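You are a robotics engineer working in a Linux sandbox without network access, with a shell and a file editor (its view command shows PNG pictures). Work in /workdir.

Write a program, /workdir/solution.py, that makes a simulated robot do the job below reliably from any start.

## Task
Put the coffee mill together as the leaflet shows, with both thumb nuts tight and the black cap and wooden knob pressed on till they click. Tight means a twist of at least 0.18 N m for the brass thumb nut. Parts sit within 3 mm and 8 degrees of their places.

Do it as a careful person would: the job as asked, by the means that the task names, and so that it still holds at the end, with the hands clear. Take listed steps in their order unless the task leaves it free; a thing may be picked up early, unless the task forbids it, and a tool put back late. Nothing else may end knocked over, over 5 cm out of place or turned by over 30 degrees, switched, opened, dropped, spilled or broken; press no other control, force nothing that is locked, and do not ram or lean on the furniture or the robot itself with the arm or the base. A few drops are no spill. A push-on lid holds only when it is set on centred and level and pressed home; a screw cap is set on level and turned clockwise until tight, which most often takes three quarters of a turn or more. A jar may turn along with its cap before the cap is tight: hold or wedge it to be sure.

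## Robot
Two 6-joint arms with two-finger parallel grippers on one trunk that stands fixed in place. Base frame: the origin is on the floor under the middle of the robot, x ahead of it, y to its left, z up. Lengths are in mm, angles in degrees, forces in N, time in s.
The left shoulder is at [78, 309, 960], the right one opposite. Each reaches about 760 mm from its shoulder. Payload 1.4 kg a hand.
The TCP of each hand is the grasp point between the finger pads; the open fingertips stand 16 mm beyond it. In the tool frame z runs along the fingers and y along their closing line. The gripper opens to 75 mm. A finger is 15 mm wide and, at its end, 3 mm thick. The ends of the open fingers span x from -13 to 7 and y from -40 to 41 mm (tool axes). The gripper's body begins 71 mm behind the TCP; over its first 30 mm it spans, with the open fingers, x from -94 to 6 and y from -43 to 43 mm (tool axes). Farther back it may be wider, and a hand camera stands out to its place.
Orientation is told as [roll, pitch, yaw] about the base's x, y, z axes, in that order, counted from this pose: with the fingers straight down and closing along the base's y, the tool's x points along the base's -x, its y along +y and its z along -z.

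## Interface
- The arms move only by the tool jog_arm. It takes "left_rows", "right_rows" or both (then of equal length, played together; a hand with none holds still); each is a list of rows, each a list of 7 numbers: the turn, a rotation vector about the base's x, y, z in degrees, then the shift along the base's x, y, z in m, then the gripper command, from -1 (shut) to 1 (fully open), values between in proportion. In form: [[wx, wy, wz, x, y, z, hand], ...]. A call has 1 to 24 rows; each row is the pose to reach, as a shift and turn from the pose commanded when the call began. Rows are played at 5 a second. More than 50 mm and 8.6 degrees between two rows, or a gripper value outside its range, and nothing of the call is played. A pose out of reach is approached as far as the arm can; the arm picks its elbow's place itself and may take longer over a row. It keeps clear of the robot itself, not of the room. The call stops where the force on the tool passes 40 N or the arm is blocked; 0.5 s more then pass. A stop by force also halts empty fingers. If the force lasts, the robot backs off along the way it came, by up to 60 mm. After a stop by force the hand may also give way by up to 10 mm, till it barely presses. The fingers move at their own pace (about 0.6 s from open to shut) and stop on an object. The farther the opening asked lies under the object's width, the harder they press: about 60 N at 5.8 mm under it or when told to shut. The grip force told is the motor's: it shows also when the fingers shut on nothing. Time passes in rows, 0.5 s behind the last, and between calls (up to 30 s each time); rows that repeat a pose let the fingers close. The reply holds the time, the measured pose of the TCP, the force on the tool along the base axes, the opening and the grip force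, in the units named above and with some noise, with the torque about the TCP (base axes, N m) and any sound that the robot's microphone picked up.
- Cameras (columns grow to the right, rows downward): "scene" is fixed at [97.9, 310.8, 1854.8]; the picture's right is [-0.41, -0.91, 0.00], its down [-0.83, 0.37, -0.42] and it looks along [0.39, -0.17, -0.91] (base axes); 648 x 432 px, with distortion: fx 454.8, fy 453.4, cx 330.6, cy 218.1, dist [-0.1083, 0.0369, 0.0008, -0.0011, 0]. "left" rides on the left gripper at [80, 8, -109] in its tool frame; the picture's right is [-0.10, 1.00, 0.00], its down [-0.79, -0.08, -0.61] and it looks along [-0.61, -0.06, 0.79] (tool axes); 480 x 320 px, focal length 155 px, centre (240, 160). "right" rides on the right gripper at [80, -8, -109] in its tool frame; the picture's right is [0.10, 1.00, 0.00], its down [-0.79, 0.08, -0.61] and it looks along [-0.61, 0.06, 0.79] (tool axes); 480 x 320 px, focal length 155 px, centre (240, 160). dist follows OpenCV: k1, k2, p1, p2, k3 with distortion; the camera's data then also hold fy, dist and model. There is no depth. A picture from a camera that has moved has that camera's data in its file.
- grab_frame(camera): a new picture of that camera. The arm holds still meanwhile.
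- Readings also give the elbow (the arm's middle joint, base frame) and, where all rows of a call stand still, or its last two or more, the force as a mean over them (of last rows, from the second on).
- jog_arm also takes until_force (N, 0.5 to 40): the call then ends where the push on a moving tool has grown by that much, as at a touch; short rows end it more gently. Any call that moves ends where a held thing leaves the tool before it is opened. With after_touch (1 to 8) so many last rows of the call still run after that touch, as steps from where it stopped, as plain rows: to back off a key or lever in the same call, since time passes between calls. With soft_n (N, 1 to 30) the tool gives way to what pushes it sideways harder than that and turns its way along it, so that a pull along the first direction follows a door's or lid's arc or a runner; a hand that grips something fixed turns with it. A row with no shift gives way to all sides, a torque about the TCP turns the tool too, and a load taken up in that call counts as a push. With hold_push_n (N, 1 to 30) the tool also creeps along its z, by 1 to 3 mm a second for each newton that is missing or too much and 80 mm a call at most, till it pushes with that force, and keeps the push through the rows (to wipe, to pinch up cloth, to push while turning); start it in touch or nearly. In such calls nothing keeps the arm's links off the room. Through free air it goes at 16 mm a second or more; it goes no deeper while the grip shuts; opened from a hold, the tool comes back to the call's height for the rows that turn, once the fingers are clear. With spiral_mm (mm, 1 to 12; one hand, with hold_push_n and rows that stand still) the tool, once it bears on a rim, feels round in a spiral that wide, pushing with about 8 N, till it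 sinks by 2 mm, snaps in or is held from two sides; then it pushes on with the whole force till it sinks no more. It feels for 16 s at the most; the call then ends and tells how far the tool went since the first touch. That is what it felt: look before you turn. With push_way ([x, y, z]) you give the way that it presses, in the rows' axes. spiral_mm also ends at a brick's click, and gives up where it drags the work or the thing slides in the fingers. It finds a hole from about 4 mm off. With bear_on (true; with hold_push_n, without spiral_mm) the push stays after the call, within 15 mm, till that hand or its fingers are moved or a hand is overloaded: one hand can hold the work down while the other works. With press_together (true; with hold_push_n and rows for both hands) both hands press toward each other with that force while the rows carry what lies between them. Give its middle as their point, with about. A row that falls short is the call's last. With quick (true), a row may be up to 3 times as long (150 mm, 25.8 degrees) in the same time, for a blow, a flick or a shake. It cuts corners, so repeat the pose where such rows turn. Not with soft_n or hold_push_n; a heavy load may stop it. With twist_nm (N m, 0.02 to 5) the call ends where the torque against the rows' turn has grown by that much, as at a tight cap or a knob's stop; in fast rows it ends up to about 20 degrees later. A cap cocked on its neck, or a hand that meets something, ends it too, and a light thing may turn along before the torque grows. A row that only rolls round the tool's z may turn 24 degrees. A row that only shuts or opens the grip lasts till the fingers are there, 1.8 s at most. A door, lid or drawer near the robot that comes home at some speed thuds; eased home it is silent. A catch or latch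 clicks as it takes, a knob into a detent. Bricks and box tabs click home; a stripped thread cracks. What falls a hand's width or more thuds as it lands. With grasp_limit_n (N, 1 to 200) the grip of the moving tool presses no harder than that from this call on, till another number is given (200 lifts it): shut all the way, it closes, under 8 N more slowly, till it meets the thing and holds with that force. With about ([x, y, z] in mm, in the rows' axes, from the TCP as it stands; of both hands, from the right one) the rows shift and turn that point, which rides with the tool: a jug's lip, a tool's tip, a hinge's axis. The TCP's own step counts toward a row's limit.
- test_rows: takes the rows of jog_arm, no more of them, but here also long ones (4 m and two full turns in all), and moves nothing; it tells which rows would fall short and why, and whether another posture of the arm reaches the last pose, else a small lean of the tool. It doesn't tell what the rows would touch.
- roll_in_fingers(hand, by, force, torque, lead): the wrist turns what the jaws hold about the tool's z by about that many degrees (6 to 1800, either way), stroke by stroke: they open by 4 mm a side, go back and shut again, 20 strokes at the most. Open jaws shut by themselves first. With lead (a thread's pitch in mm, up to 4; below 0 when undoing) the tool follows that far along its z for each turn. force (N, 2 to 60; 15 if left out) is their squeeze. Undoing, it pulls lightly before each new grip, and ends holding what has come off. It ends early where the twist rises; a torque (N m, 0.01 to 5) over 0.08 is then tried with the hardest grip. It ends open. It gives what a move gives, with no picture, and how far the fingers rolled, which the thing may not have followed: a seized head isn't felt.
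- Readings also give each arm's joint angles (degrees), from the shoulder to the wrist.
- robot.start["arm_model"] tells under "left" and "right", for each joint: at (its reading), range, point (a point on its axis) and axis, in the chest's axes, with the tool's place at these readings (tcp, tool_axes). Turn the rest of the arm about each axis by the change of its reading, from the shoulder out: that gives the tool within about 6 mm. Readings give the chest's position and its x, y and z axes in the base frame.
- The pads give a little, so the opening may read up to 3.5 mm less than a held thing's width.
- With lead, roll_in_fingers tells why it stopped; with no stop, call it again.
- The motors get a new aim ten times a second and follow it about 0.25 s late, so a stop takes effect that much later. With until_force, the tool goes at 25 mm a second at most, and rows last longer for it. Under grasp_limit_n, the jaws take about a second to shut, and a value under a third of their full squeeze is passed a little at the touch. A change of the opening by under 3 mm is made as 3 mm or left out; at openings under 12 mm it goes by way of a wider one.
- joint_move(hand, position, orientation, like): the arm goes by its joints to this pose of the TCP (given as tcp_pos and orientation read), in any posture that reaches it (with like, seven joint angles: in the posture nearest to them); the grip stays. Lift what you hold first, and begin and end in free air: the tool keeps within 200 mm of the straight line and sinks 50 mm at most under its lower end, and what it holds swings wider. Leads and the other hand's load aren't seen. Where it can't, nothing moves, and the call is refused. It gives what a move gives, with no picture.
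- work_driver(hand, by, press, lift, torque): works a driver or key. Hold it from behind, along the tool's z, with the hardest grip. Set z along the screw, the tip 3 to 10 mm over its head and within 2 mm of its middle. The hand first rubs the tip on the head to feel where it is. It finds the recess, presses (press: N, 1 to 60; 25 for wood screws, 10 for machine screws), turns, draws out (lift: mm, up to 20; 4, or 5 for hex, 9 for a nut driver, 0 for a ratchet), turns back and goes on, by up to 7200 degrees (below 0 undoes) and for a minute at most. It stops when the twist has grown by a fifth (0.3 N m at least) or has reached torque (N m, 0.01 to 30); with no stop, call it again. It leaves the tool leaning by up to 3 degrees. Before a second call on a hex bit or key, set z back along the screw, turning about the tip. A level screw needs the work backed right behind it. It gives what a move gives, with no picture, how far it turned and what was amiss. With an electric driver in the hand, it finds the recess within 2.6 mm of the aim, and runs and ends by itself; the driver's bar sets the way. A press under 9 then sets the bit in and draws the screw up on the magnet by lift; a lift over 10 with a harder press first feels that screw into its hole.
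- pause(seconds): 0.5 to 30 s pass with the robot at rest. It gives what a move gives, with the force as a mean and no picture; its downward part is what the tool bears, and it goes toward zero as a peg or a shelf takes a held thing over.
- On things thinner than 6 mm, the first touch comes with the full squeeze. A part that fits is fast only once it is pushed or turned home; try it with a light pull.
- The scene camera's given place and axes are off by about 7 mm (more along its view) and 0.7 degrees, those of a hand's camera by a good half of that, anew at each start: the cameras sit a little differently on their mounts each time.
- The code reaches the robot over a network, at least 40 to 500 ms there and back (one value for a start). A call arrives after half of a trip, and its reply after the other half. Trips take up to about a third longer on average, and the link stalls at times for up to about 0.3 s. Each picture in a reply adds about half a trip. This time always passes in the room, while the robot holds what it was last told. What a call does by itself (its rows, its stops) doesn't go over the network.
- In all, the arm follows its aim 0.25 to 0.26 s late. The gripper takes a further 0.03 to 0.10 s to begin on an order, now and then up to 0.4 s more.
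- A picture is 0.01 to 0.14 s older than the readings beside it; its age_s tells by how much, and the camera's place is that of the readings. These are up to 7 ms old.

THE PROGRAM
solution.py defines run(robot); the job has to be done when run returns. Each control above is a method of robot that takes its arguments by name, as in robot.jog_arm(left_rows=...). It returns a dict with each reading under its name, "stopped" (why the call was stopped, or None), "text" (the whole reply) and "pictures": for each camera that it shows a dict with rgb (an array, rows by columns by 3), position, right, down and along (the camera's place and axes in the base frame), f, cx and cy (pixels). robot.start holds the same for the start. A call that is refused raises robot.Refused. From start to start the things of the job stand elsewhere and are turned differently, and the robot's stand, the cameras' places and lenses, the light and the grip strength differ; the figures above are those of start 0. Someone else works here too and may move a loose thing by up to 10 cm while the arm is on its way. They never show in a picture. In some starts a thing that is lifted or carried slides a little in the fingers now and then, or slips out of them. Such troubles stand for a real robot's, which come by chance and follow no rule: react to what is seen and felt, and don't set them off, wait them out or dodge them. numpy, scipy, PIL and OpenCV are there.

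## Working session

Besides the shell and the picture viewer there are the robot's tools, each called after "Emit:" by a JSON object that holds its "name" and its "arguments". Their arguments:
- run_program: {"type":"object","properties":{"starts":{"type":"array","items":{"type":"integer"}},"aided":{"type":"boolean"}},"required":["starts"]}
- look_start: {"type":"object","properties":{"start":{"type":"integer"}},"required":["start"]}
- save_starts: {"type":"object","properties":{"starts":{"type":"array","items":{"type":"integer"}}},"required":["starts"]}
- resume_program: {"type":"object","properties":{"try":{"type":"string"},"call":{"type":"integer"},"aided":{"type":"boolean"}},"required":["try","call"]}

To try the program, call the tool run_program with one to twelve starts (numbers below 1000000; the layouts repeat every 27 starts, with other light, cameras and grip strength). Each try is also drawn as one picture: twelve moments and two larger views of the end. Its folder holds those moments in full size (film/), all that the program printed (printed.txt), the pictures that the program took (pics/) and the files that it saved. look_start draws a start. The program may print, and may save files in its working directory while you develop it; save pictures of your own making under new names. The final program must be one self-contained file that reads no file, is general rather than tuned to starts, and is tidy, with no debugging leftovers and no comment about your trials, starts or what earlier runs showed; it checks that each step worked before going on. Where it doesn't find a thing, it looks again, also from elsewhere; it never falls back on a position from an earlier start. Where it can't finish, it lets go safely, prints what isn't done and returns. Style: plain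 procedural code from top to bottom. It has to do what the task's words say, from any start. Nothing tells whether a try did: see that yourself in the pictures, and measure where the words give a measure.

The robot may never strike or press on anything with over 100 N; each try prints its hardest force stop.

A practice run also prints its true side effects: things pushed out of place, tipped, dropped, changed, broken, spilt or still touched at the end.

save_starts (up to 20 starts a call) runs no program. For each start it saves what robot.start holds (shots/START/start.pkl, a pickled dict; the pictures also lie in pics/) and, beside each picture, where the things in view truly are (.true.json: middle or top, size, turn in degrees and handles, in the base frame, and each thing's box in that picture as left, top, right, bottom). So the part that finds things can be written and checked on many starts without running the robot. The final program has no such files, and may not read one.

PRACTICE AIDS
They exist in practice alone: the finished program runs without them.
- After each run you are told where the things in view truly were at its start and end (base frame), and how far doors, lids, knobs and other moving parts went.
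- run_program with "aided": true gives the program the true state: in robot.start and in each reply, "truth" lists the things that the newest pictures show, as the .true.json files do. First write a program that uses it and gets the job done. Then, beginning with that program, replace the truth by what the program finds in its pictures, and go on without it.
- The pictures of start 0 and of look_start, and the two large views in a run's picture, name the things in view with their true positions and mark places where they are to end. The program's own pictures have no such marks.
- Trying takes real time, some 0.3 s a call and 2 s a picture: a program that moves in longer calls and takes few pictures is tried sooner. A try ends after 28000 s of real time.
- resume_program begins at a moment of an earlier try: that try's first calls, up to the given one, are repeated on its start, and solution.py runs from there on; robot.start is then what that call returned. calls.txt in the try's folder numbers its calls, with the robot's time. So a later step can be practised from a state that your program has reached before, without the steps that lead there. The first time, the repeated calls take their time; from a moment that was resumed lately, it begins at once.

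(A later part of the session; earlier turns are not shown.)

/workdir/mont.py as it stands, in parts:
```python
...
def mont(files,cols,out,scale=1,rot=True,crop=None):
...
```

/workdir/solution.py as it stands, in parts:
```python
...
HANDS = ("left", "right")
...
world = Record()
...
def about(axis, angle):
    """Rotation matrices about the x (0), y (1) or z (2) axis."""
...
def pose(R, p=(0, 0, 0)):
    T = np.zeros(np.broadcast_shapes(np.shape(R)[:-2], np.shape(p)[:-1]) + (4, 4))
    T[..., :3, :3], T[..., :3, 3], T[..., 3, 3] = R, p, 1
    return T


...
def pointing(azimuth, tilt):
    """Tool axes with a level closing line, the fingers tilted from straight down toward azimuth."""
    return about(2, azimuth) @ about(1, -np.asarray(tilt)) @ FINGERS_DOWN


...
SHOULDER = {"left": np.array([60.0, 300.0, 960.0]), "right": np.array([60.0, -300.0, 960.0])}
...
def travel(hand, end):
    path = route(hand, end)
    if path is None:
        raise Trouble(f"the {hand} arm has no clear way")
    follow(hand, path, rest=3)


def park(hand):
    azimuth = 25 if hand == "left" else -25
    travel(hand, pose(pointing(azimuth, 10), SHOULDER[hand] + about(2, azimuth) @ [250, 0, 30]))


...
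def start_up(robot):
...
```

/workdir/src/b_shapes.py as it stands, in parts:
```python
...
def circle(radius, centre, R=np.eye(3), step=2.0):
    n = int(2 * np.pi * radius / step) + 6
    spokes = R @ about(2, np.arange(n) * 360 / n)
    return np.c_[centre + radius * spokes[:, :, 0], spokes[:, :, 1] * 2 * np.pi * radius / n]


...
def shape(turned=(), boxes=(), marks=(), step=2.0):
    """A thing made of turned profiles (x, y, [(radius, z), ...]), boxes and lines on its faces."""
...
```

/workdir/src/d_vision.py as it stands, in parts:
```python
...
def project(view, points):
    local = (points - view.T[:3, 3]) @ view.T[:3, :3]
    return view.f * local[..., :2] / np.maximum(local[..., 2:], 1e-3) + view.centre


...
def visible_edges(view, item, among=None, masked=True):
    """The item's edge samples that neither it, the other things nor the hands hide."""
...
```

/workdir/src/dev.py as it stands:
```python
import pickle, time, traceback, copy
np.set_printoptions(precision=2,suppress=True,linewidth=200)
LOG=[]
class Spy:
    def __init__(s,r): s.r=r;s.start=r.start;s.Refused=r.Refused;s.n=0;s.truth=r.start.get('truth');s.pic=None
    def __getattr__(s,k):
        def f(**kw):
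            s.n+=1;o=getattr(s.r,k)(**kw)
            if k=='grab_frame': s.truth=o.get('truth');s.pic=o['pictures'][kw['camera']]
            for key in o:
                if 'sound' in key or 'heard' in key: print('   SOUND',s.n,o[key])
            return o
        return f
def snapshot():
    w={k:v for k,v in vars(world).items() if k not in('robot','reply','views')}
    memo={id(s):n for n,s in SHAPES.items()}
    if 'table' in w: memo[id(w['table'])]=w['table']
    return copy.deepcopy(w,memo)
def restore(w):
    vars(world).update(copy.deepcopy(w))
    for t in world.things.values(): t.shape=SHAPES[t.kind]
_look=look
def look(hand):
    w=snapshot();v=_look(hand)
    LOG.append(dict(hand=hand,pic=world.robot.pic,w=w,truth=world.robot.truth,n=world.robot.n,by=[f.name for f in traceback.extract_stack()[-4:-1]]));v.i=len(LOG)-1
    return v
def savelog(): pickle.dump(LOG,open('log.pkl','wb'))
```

```bash
cd /workdir && cat mont.py lay.py dims.py; cat runs/008_start0/printed.txt; cat runs/008_start0/calls.txt | head -50
```

```text
import sys,cv2,numpy as np,glob
def mont(files,cols,out,scale=1,rot=True,crop=None):
    ims=[]
    for f in files:
        m=cv2.imread(f) if isinstance(f,str) else f
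        if crop: m=m[crop[1]:crop[3],crop[0]:crop[2]]
        if rot: m=m[::-1,::-1]
        m=cv2.resize(m,None,fx=scale,fy=scale,interpolation=cv2.INTER_CUBIC)
        if isinstance(f,str): cv2.putText(m,f.split('/')[-1][:-4],(3,14),0,0.5,(0,255,255))
        ims.append(m)
    H=max(m.shape[0] for m in ims);W=max(m.shape[1] for m in ims)
    ims=[cv2.copyMakeBorder(m,0,H-m.shape[0],0,W-m.shape[1],0) for m in ims]
    while len(ims)%cols: ims.append(ims[0]*0)
    cv2.imwrite(out,np.vstack([np.hstack(ims[i:i+cols]) for i in range(0,len(ims),cols)]))
def zoom(rgb,box,s,grid=20,flip=True):
    x0,y0,x1,y1=box
    m=np.ascontiguousarray((rgb[::-1,::-1,::-1] if flip else rgb[:,:,::-1])[y0:y1,x0:x1])
    m=(255*(m/255.)**0.7).astype(np.uint8)
    m=cv2.resize(m,None,fx=s,fy=s,interpolation=cv2.INTER_CUBIC)
    if grid:
        for x in range(-(-x0//grid)*grid,x1,grid): cv2.line(m,(int((x-x0)*s),0),(int((x-x0)*s),8),(0,255,255));cv2.putText(m,str(x),(int((x-x0)*s)-10,20),0,0.4,(0,255,255))
        for y in range(-(-y0//grid)*grid,y1,grid): cv2.line(m,(0,int((y-y0)*s)),(8,int((y-y0)*s)),(0,255,255));cv2.putText(m,str(y),(10,int((y-y0)*s)+4),0,0.4,(0,255,255))
    return m
import json,pickle,numpy as np,cv2
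def things(i):
    T={}
    for c in ['scene','left','right']:
        for t in json.load(open(f'shots/{i}/pics/000_{c}.true.json'))['things']:
            T[(t['name'],tuple(t['centre']))]=t
    return list(T.values())
if __name__=='__main__':
    by={}
    for i in range(27):
        for t in things(i): by.setdefault(t['name'],[]).append((i,t))
    for n,l in by.items():
        c=np.array([t['centre'] for i,t in l])
        print(n,len(l),c.min(0),c.max(0),{tuple(t['size']) for i,t in l},{t['tilt'] for i,t in l},{tuple(t['foot_top_z']) for i,t in l})
    for i in range(27):
        d=pickle.load(open(f'shots/{i}/start.pkl','rb'))
        p=d['pictures']
        print(i,p['scene']['position'].round(),p['scene']['rgb'].shape[:2],p['scene']['f'],p['left']['f'],p['right']['f'],d['left_tcp_pos'],d['right_tcp_pos'],d['chest position'],[ (t['centre'],t['yaw']) for t in things(i) if t['name']=='leaflet'])
D0=dict(
body=dict(bx=56,by=115,bz=8,tx=49,ty=94,t0=53,t1=76,px=44,py=90,pw=30,sy=75,sz=102,pin=73,l0=37,l1=84,lz0=21,lz1=41,hr=26,hz=59,hi=20,sr=3.9,nx=44,ny=103),
ring=dict(r=25,h=17.5,ri=20.5,rj=17.5,zj=9),
bush=dict(r0=9,z=12,r=13.5,h=18,ri=6.5),
cap=dict(r=13,z=16,r1=11,h=20),
dial=dict(r=23.3,z=8,r1=11,h=18,f=10.5),
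nut=dict(r0=9,z=4.5,r=14.6,h=18,ri=3.4),
knob=dict(r=14,z0=2,r0=12.5,z1=36,r1=10.5,h=40,ri=4.3),
lid=dict(r0=35,z0=4,r=40,z1=7,z2=10,r1=14,h=23,ri=7),
spindle=dict(r0=16,z0=3,r1=10,z1=20,r=6,z2=80,rh=5.3,z3=118,rp=4,h=132),
hopper=dict(x=88,y=30,t=4,r0=22,z0=8,r=40,z1=36,h=46,ri=36.5,rh=13,rb=9.5,zh=38,w=4,hx=75,hr=4.7,rl=19),
crank=dict(r=13,h=14,w=8,t=5,l=103,px=95,pr=4,ph=30,f=10.5),
drawer=dict(b=-53,f=27,w=27,h=40,t=3,pf=34,pw=28,ph=42,kz=21,sr=4,k0=45,k1=53,kr=9))
def build(n,d):
    g=type('o',(),d);O=(0,0)
    if n=='body': return shape([(O,[(g.hr,g.t1),(g.hr,g.t1-0.1)])]+[((0,s*g.sy),[(g.sr,g.t1),(g.sr,g.sz),(0,g.sz)]) for s in(1,-1)],[(-g.bx,g.bx,-g.by,g.by,0,g.bz),(-g.tx,g.tx,-g.ty,g.ty,g.t0,g.t1),(-g.px,g.px,g.pw,g.py,g.bz,g.t0),(-g.px,g.px,-g.py,-g.pw,g.bz,g.t0)],[loop([(-g.px-.3,-y,z) for y,z in[(g.l0,g.lz0),(g.l1,g.lz0),(g.l1,g.lz1),(g.l0,g.lz1)]])]+[circle_points(5.3,[a*g.nx,b*g.ny,g.bz+1.5]) for a in(1,-1) for b in(1,-1)])
    if n=='ring': return shape([(O,[(g.r,0),(g.r,g.h),(g.ri,g.h),(g.rj,g.zj),(g.rj,0)])])
    if n=='bush': return shape([(O,[(0,0),(g.r0,0),(g.r0,g.z),(g.r,g.z),(g.r,g.h),(0,g.h)])],[],[circle_points(g.ri,[0,0,g.h])])
    if n=='nut': return build('bush',d)
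    if n=='cap': return shape([(O,[(0,0),(g.r,0),(g.r,g.z),(g.r1,g.h),(0,g.h)])])
    if n=='dial': return shape([(O,[(0,0),(g.r,0),(g.r,g.z),(g.r1,g.z),(g.r1,g.h),(0,g.h)])],[],[hexagon(g.f,g.h)])
    if n=='knob': return shape([(O,[(0,0),(g.r0,0),(g.r,g.z0),(g.r,g.z1),(g.r1,g.h),(0,g.h)])],[],[circle_points(g.ri,[0,0,0])])
    if n=='lid': return shape([(O,[(0,0),(g.r0,0),(g.r0,g.z0),(g.r,g.z0),(g.r,g.z1),(g.r1,g.z2),(g.r1,g.h),(0,g.h)])],[],[circle_points(g.ri,[0,0,g.h])])
    if n=='spindle': return shape([(O,[(0,0),(g.r0,0),(g.r0,g.z0),(g.r1,g.z1),(g.r,g.z1),(g.r,g.z2),(g.rh,g.z2),(g.rh,g.z3),(g.rp,g.z3),(g.rp,g.h),(0,g.h)])])
    if n=='hopper': return shape([(O,[(g.r0,g.t),(g.r0,g.z0),(g.r,g.z1),(g.r,g.h),(g.ri,g.h)])],[(-g.x,g.x,-g.y,g.y,0,g.t)],[circle_points(r,[0,0,g.zh]) for r in(g.rh,g.rb)]+[circle_points(g.hr,[s*g.hx,0,g.t]) for s in(1,-1)]+[line_points([a*14,b*g.w,g.zh],[a*34,b*g.w,g.zh]) for a in(1,-1) for b in(1,-1)])
    if n=='crank': return shape([(O,[(0,0),(g.r,0),(g.r,g.h),(0,g.h)]),((g.px,0),[(g.pr,g.t),(g.pr,g.ph-1),(0,g.ph)])],[(10,g.l,-g.w,g.w,0,g.t)],[hexagon(g.f,g.h)])
    if n=='drawer': return shape([((0,g.kz),[(g.sr,g.pf),(g.sr,g.k0),(g.kr,g.k0),(g.kr,g.k1),(0,g.k1)])],[(-g.w,g.w,0,g.h,g.b,g.f),(-g.pw,g.pw,0,g.ph,g.f+.5,g.pf)],[loop([(x*(g.w-g.t),g.h,z) for x,z in[(1,g.b+g.t),(1,g.f-g.t),(-1,g.f-g.t),(-1,g.b+g.t)]])])
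NAMES={'grounds drawer':'drawer','ring burr':'ring','burr spindle':'spindle','bean hopper':'hopper','brass bush':'bush','hopper lid':'lid','grind dial':'dial','mill crank':'crank','brass thumb nut':'nut','black spindle cap':'cap','wooden crank knob':'knob'}
def true_pose(t):
    n=NAMES[t['name']];R=rz(t['yaw']);c=np.array([*t['centre'][:2],t['foot_top_z'][0]])
    if n=='crank': c=c-R@[45,0,0]
    if n=='drawer': R=R@rx(90)
    if n=='knob': R=R@ry(-90);c=c+[0,0,14]-R@[0,0,20]
    return pose(R,c)
1 0.9 s joint_move
2 2.0 s joint_move
3 4.6 s jog_arm
4 9.9 s jog_arm
5 12.2 s jog_arm
6 12.5 s grab_frame
7 16.3 s jog_arm
8 16.6 s grab_frame
9 20.2 s jog_arm
10 20.5 s grab_frame
11 24.1 s jog_arm
12 24.5 s grab_frame
13 30.3 s jog_arm
14 31.7 s jog_arm
15 34.0 s jog_arm
16 34.3 s grab_frame
17 38.1 s jog_arm
18 38.4 s grab_frame
19 41.9 s jog_arm
20 42.2 s grab_frame
21 45.8 s jog_arm
22 46.1 s grab_frame
23 51.9 s jog_arm
24 53.3 s jog_arm
25 53.6 s grab_frame
```

```bash
cd /workdir && ls runs/008_start0/pics && python -c "
from mont import *
fs=sorted(glob.glob('runs/008_start0/pics/*.png'))
mont([f for f in fs if 'scene' not in f][-8:],3,'v/a.png')
"
```

```text
000_left.json
000_left.png
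000_right.json
000_right.png
000_scene.json
000_scene.png
007_left.json
007_left.png
010_left.json
010_left.png
012_left.json
012_left.png
015_left.json
015_left.png
020_right.json
020_right.png
023_right.json
023_right.png
025_right.json
025_right.png
028_right.json
028_right.png
032_scene.json
032_scene.png
```

View /workdir/v/a.png

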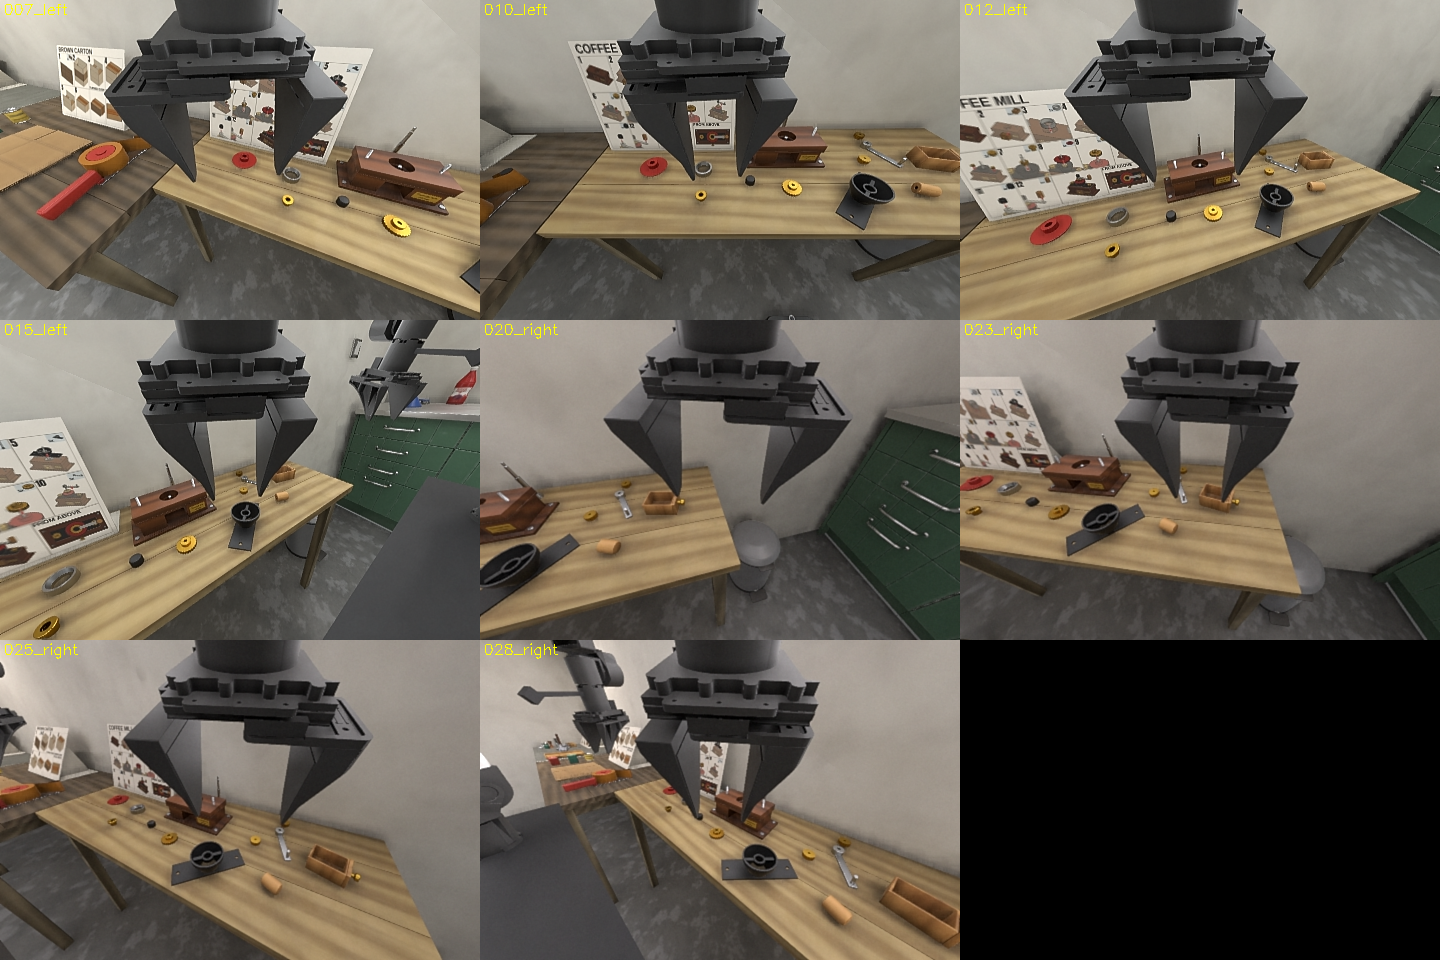

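View /workdir/start0/pics/000_scene.png

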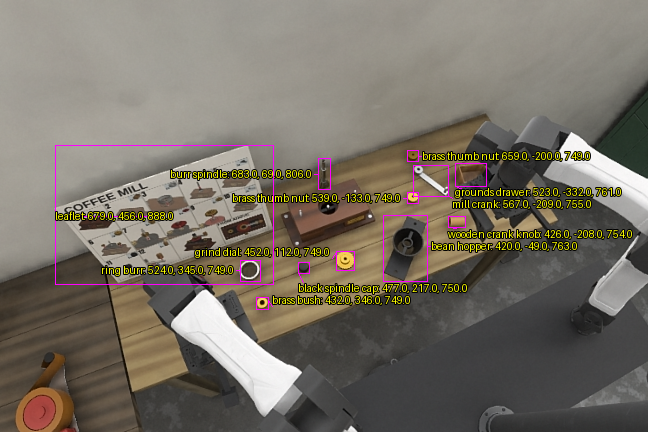

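View /workdir/runs/008_start0/film.png

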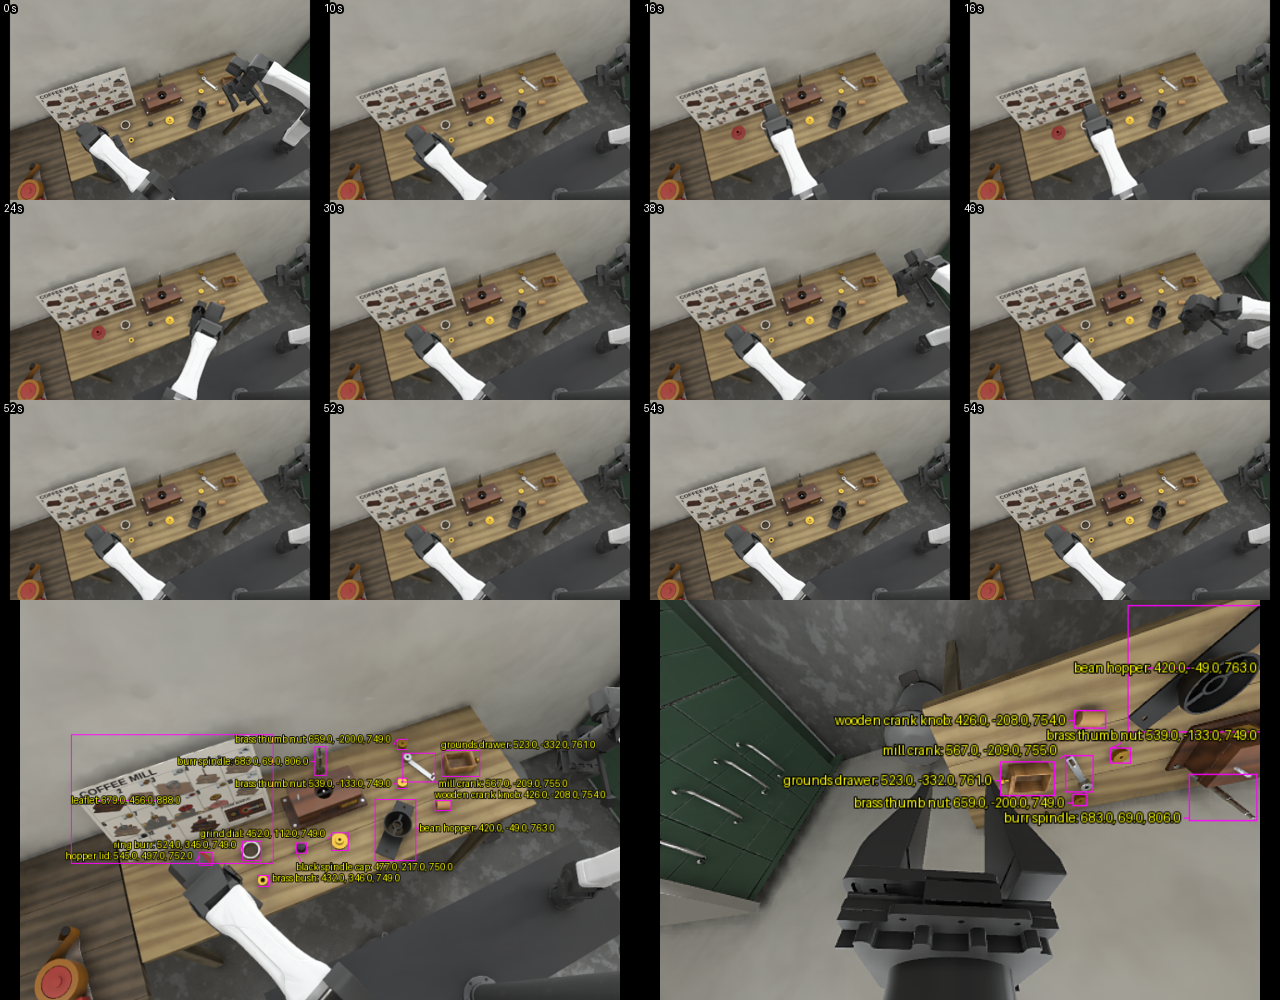

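```bash
cd /workdir && cat > src/ex3.py <<'E'
def run(robot):
    start_up(Spy(robot))
    import os
    print(os.getcwd(), os.path.exists('/workdir/lay.py'), os.cpu_count())
    for h in HANDS: park(h)
    for h,s in (('left',1),('right',-1)):
        for az,r,z,tilt,op in [(20,250,990,18,75),(-8,250,990,20,40),(-35,280,1000,26,75)]:
            world.arm[h].opening=op
            travel(h,pose(pointing(az*s*0.7,tilt),SHOULDER[h]*[1,1,0]+about(2,az*s)@[r,0,z]));look(h)
        park(h)
    LOG.append(dict(hand='scene',pic=world.robot.grab_frame(camera='scene')['pictures']['scene'],truth=world.robot.truth))
    savelog()
E
cat src/[a-d]_*.py src/dev.py src/ex3.py > solution.py; df -h /workdir | tail -1
```

```text
/dev/vda        252G  1.6G   80G   2% /
```

Emit:
{"name": "run_program", "arguments": {"starts": [1,2,3,4,5,6,7,8,9,10,11,12], "aided": true}}

```text
start 1: the program ran to its end; ended at 40 s after 19 calls; force stops 0; side effects: none; picture: runs/009_start1/film.png
truly, at the start (base frame, mm): grounds drawer middle [552.0, -314.0, 761.0], turned -30.0 degrees; ring burr middle [588.0, 70.0, 749.0], turned -45.0 degrees; burr spindle middle [501.0, 229.0, 806.0], turned 134.0 degrees; bean hopper middle [437.0, -231.0, 763.0], turned -94.0 degrees; brass bush middle [498.0, 415.0, 749.0], turned -103.0 degrees; hopper lid middle [386.0, 195.0, 752.0], turned -54.0 degrees; grind dial middle [320.0, 39.0, 749.0], turned 33.0 degrees; mill crank middle [334.0, -196.0, 755.0], turned 42.0 degrees; brass thumb nut middle [279.0, -286.0, 749.0], turned 92.0 degrees; brass thumb nut middle [294.0, -79.0, 749.0], turned 150.0 degrees; black spindle cap middle [447.0, 338.0, 750.0], turned 144.0 degrees; wooden crank knob middle [451.0,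 -389.0, 754.0], turned 12.0 degrees; leaflet middle [610.0, 339.0, 888.0], turned -94.0 degrees
truly, at the end (base frame, mm): grounds drawer middle [552.0, -314.0, 761.0], turned -30.0 degrees; ring burr middle [588.0, 70.0, 749.0], turned -45.0 degrees; burr spindle middle [501.0, 229.0, 806.0], turned 134.0 degrees; bean hopper middle [437.0, -231.0, 763.0], turned -94.0 degrees; brass bush middle [498.0, 415.0, 749.0], turned -103.0 degrees; hopper lid middle [386.0, 195.0, 752.0], turned -54.0 degrees; grind dial middle [320.0, 39.0, 749.0], turned 33.0 degrees; mill crank middle [334.0, -196.0, 755.0], turned 42.0 degrees; brass thumb nut middle [279.0, -286.0, 749.0], turned 92.0 degrees; brass thumb nut middle [294.0, -79.0, 749.0], turned 150.0 degrees; black spindle cap middle [447.0, 338.0, 750.0], turned 144.0 degrees; wooden crank knob middle [451.0, -389.0, 754.0], turned 12.0 degrees; leaflet middle [610.0, 339.0, 888.0], turned -94.0 degrees
/workdir/runs/009_start1 True 2

start 2: the program ran to its end; ended at 37 s after 19 calls; force stops 0; side effects: none; picture: runs/009_start2/film.png
truly, at the start (base frame, mm): grounds drawer middle [501.0, -382.0, 761.0], turned -102.0 degrees; burr spindle middle [351.0, 116.0, 806.0], turned 74.0 degrees; bean hopper middle [460.0, -222.0, 763.0], turned 48.0 degrees; brass bush middle [479.0, 320.0, 749.0], turned -90.0 degrees; hopper lid middle [355.0, 246.0, 752.0], turned -95.0 degrees; grind dial middle [338.0, 384.0, 749.0], turned -24.0 degrees; mill crank middle [304.0, -148.0, 755.0], turned -104.0 degrees; brass thumb nut middle [584.0, -240.0, 749.0], turned -168.0 degrees; brass thumb nut middle [340.0, -430.0, 749.0], turned -22.0 degrees; black spindle cap middle [427.0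, 456.0, 750.0], turned 25.0 degrees; wooden crank knob middle [607.0, -101.0, 754.0], turned -84.0 degrees; leaflet middle [591.0, 380.0, 888.0], turned -92.0 degrees
truly, at the end (base frame, mm): grounds drawer middle [501.0, -382.0, 761.0], turned -102.0 degrees; burr spindle middle [351.0, 116.0, 806.0], turned 74.0 degrees; bean hopper middle [460.0, -222.0, 763.0], turned 48.0 degrees; brass bush middle [479.0, 320.0, 749.0], turned -90.0 degrees; hopper lid middle [355.0, 246.0, 752.0], turned -95.0 degrees; grind dial middle [338.0, 384.0, 749.0], turned -24.0 degrees; mill crank middle [304.0, -148.0, 755.0], turned -104.0 degrees; brass thumb nut middle [584.0, -240.0, 749.0], turned -168.0 degrees; brass thumb nut middle [340.0, -430.0, 749.0], turned -22.0 degrees; black spindle cap middle [427.0, 456.0, 750.0], turned 25.0 degrees; wooden crank knob middle [607.0, -101.0, 754.0], turned -84.0 degrees; leaflet middle [591.0, 380.0, 888.0], turned -92.0 degrees; red tape gun middle [259.0, 789.0, 769.0], turned 9.0 degrees
/workdir/runs/009_start2 True 2

start 3: the program ran to its end; ended at 45 s after 20 calls; force stops 0; side effects: none; picture: runs/009_start3/film.png
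truly, at the start (base frame, mm): grounds drawer middle [519.0, 76.0, 761.0], turned -167.0 degrees; ring burr middle [273.0, 335.0, 749.0], turned 158.0 degrees; burr spindle middle [325.0, 457.0, 806.0], turned 97.0 degrees; bean hopper middle [451.0, -137.0, 763.0], turned 176.0 degrees; brass bush middle [221.0, 467.0, 749.0], turned -66.0 degrees; hopper lid middle [282.0, 58.0, 752.0], turned 137.0 degrees; grind dial middle [325.0, 558.0, 749.0], turned -1.0 degrees; mill crank middle [297.0, 201.0, 755.0], turned 62.0 degrees; brass thumb nut middle [379.0, -249.0, 749.0], turned -5.0 degrees; brass thumb nut middle [300.0, -297.0, 749.0], turned -156.0 degrees; black spindle cap middle [362.0, 337.0, 750.0], turned -158.0 degrees; wooden crank knob middle [442.0, -222.0, 754.0], turned -9.0 degrees; leaflet middle [478.0, 509.0, 888.0], turned -90.0 degrees
truly, at the end (base frame, mm): grounds drawer middle [519.0, 76.0, 761.0], turned -167.0 degrees; ring burr middle [273.0, 335.0, 749.0], turned 158.0 degrees; burr spindle middle [325.0, 457.0, 806.0], turned 97.0 degrees; bean hopper middle [451.0, -137.0, 763.0], turned 176.0 degrees; brass bush middle [221.0, 467.0, 749.0], turned -66.0 degrees; hopper lid middle [282.0, 58.0, 752.0], turned 137.0 degrees; grind dial middle [325.0, 558.0, 749.0], turned -1.0 degrees; mill crank middle [297.0, 201.0, 755.0], turned 62.0 degrees; brass thumb nut middle [379.0, -249.0, 749.0], turned -5.0 degrees; brass thumb nut middle [300.0, -297.0, 749.0], turned -156.0 degrees; black spindle cap middle [362.0, 337.0, 750.0], turned -158.0 degrees; wooden crank knob middle [442.0, -222.0, 754.0], turned -9.0 degrees; leaflet middle [478.0, 509.0, 888.0], turned -90.0 degrees
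/workdir/runs/009_start3 True 2

start 4: the program ran to its end; ended at 48 s after 20 calls; force stops 0; side effects: none; picture: runs/009_start4/film.png
truly, at the start (base frame, mm): grounds drawer middle [564.0, -211.0, 761.0], turned 31.0 degrees; ring burr middle [333.0, 119.0, 749.0], turned -169.0 degrees; burr spindle middle [408.0, 636.0, 806.0], turned 98.0 degrees; bean hopper middle [424.0, 153.0, 763.0], turned 91.0 degrees; brass bush middle [535.0, 439.0, 749.0], turned -170.0 degrees; hopper lid middle [450.0, 339.0, 752.0], turned 96.0 degrees; grind dial middle [461.0, 434.0, 749.0], turned 108.0 degrees; mill crank middle [564.0, -60.0, 755.0], turned 23.0 degrees; brass thumb nut middle [409.0, -26.0, 749.0], turned 147.0 degrees; brass thumb nut middle [357.0, -301.0, 749.0], turned -70.0 degrees; black spindle cap middle [390.0, 480.0, 750.0], turned 150.0 degrees; wooden crank knob middle [399.0, -202.0, 754.0], turned -75.0 degrees
truly, at the end (base frame, mm): grounds drawer middle [564.0, -211.0, 761.0], turned 31.0 degrees; ring burr middle [333.0, 119.0, 749.0], turned -169.0 degrees; burr spindle middle [408.0, 636.0, 806.0], turned 98.0 degrees; bean hopper middle [424.0, 153.0, 763.0], turned 91.0 degrees; brass bush middle [535.0, 439.0, 749.0], turned -170.0 degrees; hopper lid middle [450.0, 339.0, 752.0], turned 96.0 degrees; grind dial middle [461.0, 434.0, 749.0], turned 108.0 degrees; mill crank middle [564.0, -60.0, 755.0], turned 23.0 degrees; brass thumb nut middle [409.0, -26.0, 749.0], turned 147.0 degrees; brass thumb nut middle [357.0, -301.0, 749.0], turned -70.0 degrees; wooden crank knob middle [399.0, -202.0, 754.0], turned -75.0 degrees; leaflet middle [629.0, 470.0, 888.0], turned -90.0 degrees
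/workdir/runs/009_start4 True 2

start 5: the program ran to its end; ended at 47 s after 20 calls; force stops 0; side effects: none; picture: runs/009_start5/film.png
truly, at the start (base frame, mm): grounds drawer middle [374.0, -367.0, 761.0], turned -11.0 degrees; ring burr middle [449.0, 333.0, 749.0], turned -132.0 degrees; burr spindle middle [345.0, -13.0, 806.0], turned 133.0 degrees; bean hopper middle [500.0, -252.0, 763.0], turned -86.0 degrees; brass bush middle [603.0, 22.0, 749.0], turned 170.0 degrees; hopper lid middle [354.0, 142.0, 752.0], turned -82.0 degrees; grind dial middle [455.0, 219.0, 749.0], turned 84.0 degrees; mill crank middle [595.0, -155.0, 755.0], turned -93.0 degrees; brass thumb nut middle [415.0, -168.0, 749.0], turned 96.0 degrees; brass thumb nut middle [338.0, -96.0, 749.0], turned 124.0 degrees; black spindle cap middle [371.0, 445.0, 750.0], turned 97.0 degrees; wooden crank knob middle [297.0, -216.0, 754.0], turned 86.0 degrees
truly, at the end (base frame, mm): grounds drawer middle [374.0, -367.0, 761.0], turned -11.0 degrees; ring burr middle [449.0, 333.0, 749.0], turned -132.0 degrees; burr spindle middle [345.0, -13.0, 806.0], turned 133.0 degrees; bean hopper middle [500.0, -252.0, 763.0], turned -86.0 degrees; brass bush middle [603.0, 22.0, 749.0], turned 170.0 degrees; hopper lid middle [354.0, 142.0, 752.0], turned -82.0 degrees; grind dial middle [455.0, 219.0, 749.0], turned 84.0 degrees; mill crank middle [595.0, -155.0, 755.0], turned -93.0 degrees; brass thumb nut middle [415.0, -168.0, 749.0], turned 96.0 degrees; brass thumb nut middle [338.0, -96.0, 749.0], turned 124.0 degrees; wooden crank knob middle [297.0, -216.0, 754.0], turned 86.0 degrees; leaflet middle [598.0, 359.0, 888.0], turned -96.0 degrees
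/workdir/runs/009_start5 True 2

start 6: the program ran to its end; ended at 43 s after 19 calls; force stops 0; side effects: none; picture: runs/009_start6/film.png
truly, at the start (base frame, mm): grounds drawer middle [620.0, -215.0, 761.0], turned 9.0 degrees; ring burr middle [434.0, -50.0, 749.0], turned 147.0 degrees; bean hopper middle [556.0, -430.0, 763.0], turned -86.0 degrees; brass bush middle [525.0, 296.0, 749.0], turned 21.0 degrees; hopper lid middle [406.0, 384.0, 752.0], turned -116.0 degrees; grind dial middle [515.0, 468.0, 749.0], turned 172.0 degrees; mill crank middle [493.0, -218.0, 755.0], turned 135.0 degrees; brass thumb nut middle [376.0, -194.0, 749.0], turned -29.0 degrees; brass thumb nut middle [462.0, -438.0, 749.0], turned -151.0 degrees; black spindle cap middle [466.0, 169.0, 750.0], turned 163.0 degrees; wooden crank knob middle [366.0, -337.0, 754.0], turned -110.0 degrees; leaflet middle [631.0, 383.0, 888.0], turned -91.0 degrees
truly, at the end (base frame, mm): grounds drawer middle [620.0, -215.0, 761.0], turned 9.0 degrees; ring burr middle [434.0, -50.0, 749.0], turned 147.0 degrees; burr spindle middle [652.0, 47.0, 806.0], turned 87.0 degrees; bean hopper middle [556.0, -430.0, 763.0], turned -86.0 degrees; brass bush middle [525.0, 296.0, 749.0], turned 21.0 degrees; hopper lid middle [406.0, 384.0, 752.0], turned -116.0 degrees; grind dial middle [515.0, 468.0, 749.0], turned 172.0 degrees; mill crank middle [493.0, -218.0, 755.0], turned 135.0 degrees; brass thumb nut middle [376.0, -194.0, 749.0], turned -29.0 degrees; brass thumb nut middle [462.0, -438.0, 749.0], turned -151.0 degrees; black spindle cap middle [466.0, 169.0, 750.0], turned 163.0 degrees; wooden crank knob middle [366.0, -337.0, 754.0], turned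 -110.0 degrees; leaflet middle [631.0, 383.0, 888.0], turned -91.0 degrees
/workdir/runs/009_start6 True 2

start 7: the program ran to its end; ended at 43 s after 19 calls; force stops 0; side effects: none; picture: runs/009_start7/film.png
truly, at the start (base frame, mm): grounds drawer middle [447.0, -289.0, 761.0], turned 7.0 degrees; ring burr middle [352.0, 529.0, 749.0], turned 115.0 degrees; burr spindle middle [434.0, 341.0, 806.0], turned -14.0 degrees; bean hopper middle [563.0, -21.0, 763.0], turned 163.0 degrees; brass bush middle [425.0, 287.0, 749.0], turned -153.0 degrees; hopper lid middle [495.0, 425.0, 752.0], turned 75.0 degrees; grind dial middle [477.0, 102.0, 749.0], turned -133.0 degrees; mill crank middle [582.0, -172.0, 755.0], turned 22.0 degrees; brass thumb nut middle [569.0, -255.0, 749.0], turned -135.0 degrees; brass thumb nut middle [433.0, -135.0, 749.0], turned -72.0 degrees; black spindle cap middle [438.0, 575.0, 750.0], turned -32.0 degrees; wooden crank knob middle [414.0, -29.0, 754.0], turned -141.0 degrees; leaflet middle [652.0, 527.0, 888.0], turned -93.0 degrees
truly, at the end (base frame, mm): grounds drawer middle [447.0, -289.0, 761.0], turned 7.0 degrees; ring burr middle [352.0, 529.0, 749.0], turned 115.0 degrees; burr spindle middle [434.0, 341.0, 806.0], turned -14.0 degrees; bean hopper middle [563.0, -21.0, 763.0], turned 163.0 degrees; brass bush middle [425.0, 287.0, 749.0], turned -153.0 degrees; hopper lid middle [495.0, 425.0, 752.0], turned 75.0 degrees; grind dial middle [477.0, 102.0, 749.0], turned -133.0 degrees; mill crank middle [582.0, -172.0, 755.0], turned 22.0 degrees; brass thumb nut middle [569.0, -255.0, 749.0], turned -135.0 degrees; brass thumb nut middle [433.0, -135.0, 749.0], turned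 -72.0 degrees; black spindle cap middle [438.0, 575.0, 750.0], turned -32.0 degrees; wooden crank knob middle [414.0, -29.0, 754.0], turned -141.0 degrees; leaflet middle [652.0, 527.0, 888.0], turned -93.0 degrees
/workdir/runs/009_start7 True 2

start 8: the program ran to its end; ended at 44 s after 19 calls; force stops 0; side effects: none; picture: runs/009_start8/film.png
truly, at the start (base frame, mm): grounds drawer middle [618.0, -213.0, 761.0], turned 97.0 degrees; ring burr middle [527.0, 169.0, 749.0], turned -17.0 degrees; burr spindle middle [543.0, 248.0, 806.0], turned 87.0 degrees; bean hopper middle [486.0, -338.0, 763.0], turned -178.0 degrees; brass bush middle [500.0, 469.0, 749.0], turned 60.0 degrees; hopper lid middle [420.0, 219.0, 752.0], turned 44.0 degrees; grind dial middle [452.0, 392.0, 749.0], turned -1.0 degrees; mill crank middle [560.0, -465.0, 755.0], turned -3.0 degrees; brass thumb nut middle [493.0, -141.0, 749.0], turned -137.0 degrees; brass thumb nut middle [475.0, -197.0, 749.0], turned -128.0 degrees; black spindle cap middle [527.0, 390.0, 750.0], turned -180.0 degrees; wooden crank knob middle [430.0, -96.0, 754.0], turned -35.0 degrees; leaflet middle [694.0, 367.0, 888.0], turned -97.0 degrees
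truly, at the end (base frame, mm): grounds drawer middle [618.0, -213.0, 761.0], turned 97.0 degrees; ring burr middle [527.0, 169.0, 749.0], turned -17.0 degrees; burr spindle middle [543.0, 248.0, 806.0], turned 87.0 degrees; bean hopper middle [486.0, -338.0, 763.0], turned -178.0 degrees; brass bush middle [500.0, 469.0, 749.0], turned 60.0 degrees; hopper lid middle [420.0, 219.0, 752.0], turned 44.0 degrees; grind dial middle [452.0, 392.0, 749.0], turned -1.0 degrees; mill crank middle [560.0, -465.0, 755.0], turned -3.0 degrees; brass thumb nut middle [493.0, -141.0, 749.0], turned -137.0 degrees; brass thumb nut middle [475.0, -197.0, 749.0], turned -128.0 degrees; black spindle cap middle [527.0, 390.0, 750.0], turned -180.0 degrees; wooden crank knob middle [430.0, -96.0, 754.0], turned -35.0 degrees; leaflet middle [694.0, 367.0, 888.0], turned -97.0 degrees
/workdir/runs/009_start8 True 2

start 9: the program ran to its end; ended at 39 s after 19 calls; force stops 0; side effects: none; picture: runs/009_start9/film.png
truly, at the start (base frame, mm): grounds drawer middle [422.0, -403.0, 761.0], turned -163.0 degrees; ring burr middle [406.0, 117.0, 749.0], turned -140.0 degrees; burr spindle middle [667.0, 86.0, 806.0], turned -170.0 degrees; bean hopper middle [541.0, -229.0, 763.0], turned -96.0 degrees; brass bush middle [342.0, 342.0, 749.0], turned -71.0 degrees; hopper lid middle [446.0, 316.0, 752.0], turned -92.0 degrees; grind dial middle [479.0, 440.0, 749.0], turned 79.0 degrees; mill crank middle [411.0, -36.0, 755.0], turned -152.0 degrees; brass thumb nut middle [656.0, 28.0, 749.0], turned 35.0 degrees; brass thumb nut middle [422.0, -113.0, 749.0], turned -160.0 degrees; black spindle cap middle [388.0, 486.0, 750.0], turned 42.0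 degrees; wooden crank knob middle [663.0, -421.0, 754.0], turned -12.0 degrees; leaflet middle [629.0, 384.0, 888.0], turned -87.0 degrees; red tape gun middle [260.0, 792.0, 769.0], turned 13.0 degrees
truly, at the end (base frame, mm): grounds drawer middle [422.0, -403.0, 761.0], turned -163.0 degrees; ring burr middle [406.0, 117.0, 749.0], turned -140.0 degrees; burr spindle middle [667.0, 86.0, 806.0], turned -170.0 degrees; bean hopper middle [541.0, -229.0, 763.0], turned -96.0 degrees; brass bush middle [342.0, 342.0, 749.0], turned -71.0 degrees; hopper lid middle [446.0, 316.0, 752.0], turned -92.0 degrees; grind dial middle [479.0, 440.0, 749.0], turned 79.0 degrees; mill crank middle [411.0, -36.0, 755.0], turned -152.0 degrees; brass thumb nut middle [656.0, 28.0, 749.0], turned 35.0 degrees; brass thumb nut middle [422.0, -113.0, 749.0], turned -160.0 degrees; black spindle cap middle [388.0, 486.0, 750.0], turned 42.0 degrees; wooden crank knob middle [663.0, -421.0, 754.0], turned -12.0 degrees; leaflet middle [629.0, 384.0, 888.0], turned -87.0 degrees
/workdir/runs/009_start9 True 2

start 10: the program ran to its end; ended at 45 s after 20 calls; force stops 0; side effects: none; picture: runs/009_start10/film.png
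truly, at the start (base frame, mm): grounds drawer middle [547.0, -147.0, 761.0], turned 68.0 degrees; ring burr middle [469.0, 206.0, 749.0], turned -77.0 degrees; burr spindle middle [314.0, 370.0, 806.0], turned 140.0 degrees; bean hopper middle [343.0, 97.0, 763.0], turned -93.0 degrees; brass bush middle [474.0, 288.0, 749.0], turned -104.0 degrees; hopper lid middle [397.0, 466.0, 752.0], turned -177.0 degrees; grind dial middle [331.0, 275.0, 749.0], turned -169.0 degrees; mill crank middle [388.0, -277.0, 755.0], turned 0.0 degrees; brass thumb nut middle [367.0, -68.0, 749.0], turned -93.0 degrees; brass thumb nut middle [594.0, -411.0, 749.0], turned 31.0 degrees; black spindle cap middle [414.0, 313.0, 750.0], turned -134.0 degrees; wooden crank knob middle [363.0, -410.0, 754.0], turned -60.0 degrees
truly, at the end (base frame, mm): grounds drawer middle [547.0, -147.0, 761.0], turned 68.0 degrees; ring burr middle [469.0, 206.0, 749.0], turned -77.0 degrees; burr spindle middle [314.0, 370.0, 806.0], turned 140.0 degrees; bean hopper middle [343.0, 97.0, 763.0], turned -93.0 degrees; brass bush middle [474.0, 288.0, 749.0], turned -104.0 degrees; hopper lid middle [397.0, 466.0, 752.0], turned -177.0 degrees; grind dial middle [331.0, 275.0, 749.0], turned -169.0 degrees; mill crank middle [388.0, -277.0, 755.0], turned 0.0 degrees; brass thumb nut middle [367.0, -68.0, 749.0], turned -93.0 degrees; brass thumb nut middle [594.0, -411.0, 749.0], turned 31.0 degrees; black spindle cap middle [414.0, 313.0, 750.0], turned -134.0 degrees; wooden crank knob middle [363.0, -410.0, 754.0], turned -60.0 degrees; leaflet middle [575.0, 385.0, 888.0], turned -89.0 degrees
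/workdir/runs/009_start10 True 2

start 11: the program ran to its end; ended at 43 s after 20 calls; force stops 0; side effects: none; picture: runs/009_start11/film.png
truly, at the start (base frame, mm): grounds drawer middle [511.0, -353.0, 761.0], turned -105.0 degrees; ring burr middle [467.0, 448.0, 749.0], turned -16.0 degrees; burr spindle middle [465.0, 520.0, 806.0], turned 29.0 degrees; bean hopper middle [464.0, -80.0, 763.0], turned 179.0 degrees; brass bush middle [456.0, 363.0, 749.0], turned 61.0 degrees; hopper lid middle [410.0, 226.0, 752.0], turned -59.0 degrees; grind dial middle [395.0, 506.0, 749.0], turned 174.0 degrees; mill crank middle [600.0, -204.0, 755.0], turned -1.0 degrees; brass thumb nut middle [437.0, -215.0, 749.0], turned -178.0 degrees; brass thumb nut middle [378.0, 105.0, 749.0], turned 66.0 degrees; black spindle cap middle [385.0, 423.0, 750.0], turned -132.0 degrees; wooden crank knob middle [504.0, -227.0, 754.0], turned -78.0 degrees; leaflet middle [617.0, 429.0, 888.0], turned -94.0 degrees
truly, at the end (base frame, mm): grounds drawer middle [511.0, -353.0, 761.0], turned -105.0 degrees; ring burr middle [467.0, 448.0, 749.0], turned -16.0 degrees; burr spindle middle [465.0, 520.0, 806.0], turned 29.0 degrees; bean hopper middle [464.0, -80.0, 763.0], turned 179.0 degrees; brass bush middle [456.0, 363.0, 749.0], turned 61.0 degrees; hopper lid middle [410.0, 226.0, 752.0], turned -59.0 degrees; grind dial middle [395.0, 506.0, 749.0], turned 174.0 degrees; mill crank middle [600.0, -204.0, 755.0], turned -1.0 degrees; brass thumb nut middle [437.0, -215.0, 749.0], turned -178.0 degrees; brass thumb nut middle [378.0, 105.0, 749.0], turned 66.0 degrees; black spindle cap middle [385.0, 423.0, 750.0], turned -132.0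 degrees; wooden crank knob middle [504.0, -227.0, 754.0], turned -78.0 degrees; leaflet middle [617.0, 429.0, 888.0], turned -94.0 degrees
/workdir/runs/009_start11 True 2

start 12: the program ran to its end; ended at 39 s after 19 calls; force stops 0; side effects: none; picture: runs/009_start12/film.png
truly, at the start (base frame, mm): grounds drawer middle [529.0, -423.0, 761.0], turned -60.0 degrees; ring burr middle [375.0, -98.0, 749.0], turned 45.0 degrees; burr spindle middle [381.0, 250.0, 806.0], turned 18.0 degrees; bean hopper middle [515.0, -245.0, 763.0], turned 168.0 degrees; brass bush middle [326.0, -4.0, 749.0], turned 9.0 degrees; hopper lid middle [386.0, 134.0, 752.0], turned -109.0 degrees; grind dial middle [414.0, 352.0, 749.0], turned 61.0 degrees; mill crank middle [350.0, -259.0, 755.0], turned -96.0 degrees; brass thumb nut middle [347.0, -473.0, 749.0], turned 3.0 degrees; brass thumb nut middle [424.0, -352.0, 749.0], turned -25.0 degrees; black spindle cap middle [304.0, 375.0, 750.0], turned 151.0 degrees; wooden crank knob middle [286.0, -91.0, 754.0], turned 134.0 degrees; leaflet middle [596.0, 333.0, 888.0], turned -91.0 degrees; red tape gun middle [254.0, 764.0, 769.0], turned 9.0 degrees
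truly, at the end (base frame, mm): grounds drawer middle [529.0, -423.0, 761.0], turned -60.0 degrees; ring burr middle [375.0, -98.0, 749.0], turned 45.0 degrees; burr spindle middle [381.0, 250.0, 806.0], turned 18.0 degrees; bean hopper middle [515.0, -245.0, 763.0], turned 168.0 degrees; brass bush middle [326.0, -4.0, 749.0], turned 9.0 degrees; hopper lid middle [386.0, 134.0, 752.0], turned -109.0 degrees; grind dial middle [414.0, 352.0, 749.0], turned 61.0 degrees; mill crank middle [350.0, -259.0, 755.0], turned -96.0 degrees; brass thumb nut middle [347.0, -473.0, 749.0], turned 3.0 degrees; brass thumb nut middle [424.0, -352.0, 749.0], turned -25.0 degrees; black spindle cap middle [304.0, 375.0, 750.0], turned 151.0 degrees; wooden crank knob middle [286.0, -91.0, 754.0], turned 134.0 degrees; leaflet middle [596.0, 333.0, 888.0], turned -91.0 degrees; red tape gun middle [254.0, 764.0, 769.0], turned 9.0 degrees
/workdir/runs/009_start12 True 2
```

```bash
cd /workdir && cat > off.py <<'E'
# offline helpers: exec the library, replay logged pictures
import glob,pickle,sys,time
for f in sorted(glob.glob('/workdir/src/[a-h]_*.py')): exec(compile(open(f).read(),f,'exec'))
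exec(compile(open('/workdir/src/dev.py').read(),'/workdir/src/dev.py','exec'))
from mont import mont,zoom
class Fake:
    def grab_frame(s,camera): return {'pictures':{camera:s.pic}}
world.robot=Fake()
def load(d): return pickle.load(open(f'/workdir/runs/{d}/log.pkl','rb'))
def replay(e,keep=False):
    if keep:
        for h in HANDS:
            for k in('q','slack','width','opening'): setattr(world.arm[h],k,getattr(e['w']['arm'][h],k))
    else: restore(e['w'])
    world.robot.pic=e['pic'];v=_look(e['hand']);v.rgb=e['pic']['rgb'];return v
def draw(v,items,s=3,box=None,col=(0,255,0),among=None,around=None,pad=25):
    m=cv2.resize((255*(v.rgb[:,:,::-1]/255.)**0.7).astype(np.uint8),None,fx=s,fy=s,interpolation=cv2.INTER_CUBIC)
    for k,it in enumerate(items):
        for p in visible_edges(v,it,among).pixels:
            cv2.circle(m,tuple(int(x) for x in((p+0.5)*s-0.5).round()),0 if s<4 else 1,[col,(255,0,255),(255,255,0),(0,0,255)][k%4],-1)
    if around is not None:
        c=project(v,np.asarray(around,float));c=np.clip(c,pad,np.array(v.rgb.shape[1::-1])-pad).astype(int);box=(c[0]-pad,c[1]-pad,c[0]+pad,c[1]+pad)
    if box: m=m[box[1]*s:box[3]*s,box[0]*s:box[2]*s]
    return np.ascontiguousarray(m)
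E
python -c "
exec(open('off.py').read())
ims=[]
for i in range(1,13):
    L=load(f'009_start{i}');ims+=[L[1]['pic']['rgb'][:,:,::-1]] if i%2 else [L[5]['pic']['rgb'][:,:,::-1]]
    print(i,[(e['pic']['f'],e['pic']['cx'],e['pic']['cy'],e['pic']['rgb'].shape[:2],e['pic'].get('dist')) for e in (L[0],L[3])])
mont(ims,3,'v/a.png')
"
```

```text
1 [(154.9, 240.0, 160.0, (320, 480), None), (154.9, 240.0, 160.0, (320, 480), None)]
2 [(154.9, 240.0, 160.0, (320, 480), None), (154.9, 240.0, 160.0, (320, 480), None)]
3 [(154.9, 240.0, 160.0, (320, 480), None), (154.9, 240.0, 160.0, (320, 480), None)]
4 [(154.9, 240.0, 160.0, (320, 480), None), (154.9, 240.0, 160.0, (320, 480), None)]
5 [(154.9, 240.0, 160.0, (320, 480), None), (154.9, 240.0, 160.0, (320, 480), None)]
6 [(154.9, 240.0, 160.0, (320, 480), None), (154.9, 240.0, 160.0, (320, 480), None)]
7 [(154.9, 240.0, 160.0, (320, 480), None), (154.9, 240.0, 160.0, (320, 480), None)]
8 [(154.9, 240.0, 160.0, (320, 480), None), (154.9, 240.0, 160.0, (320, 480), None)]
9 [(154.9, 240.0, 160.0, (320, 480), None), (154.9, 240.0, 160.0, (320, 480), None)]
10 [(154.9, 240.0, 160.0, (320, 480), None), (154.9, 240.0, 160.0, (320, 480), None)]
11 [(154.9, 240.0, 160.0, (320, 480), None), (154.9, 240.0, 160.0, (320, 480), None)]
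12 [(154.9, 240.0, 160.0, (320, 480), None), (154.9, 240.0, 160.0, (320, 480), None)]
```

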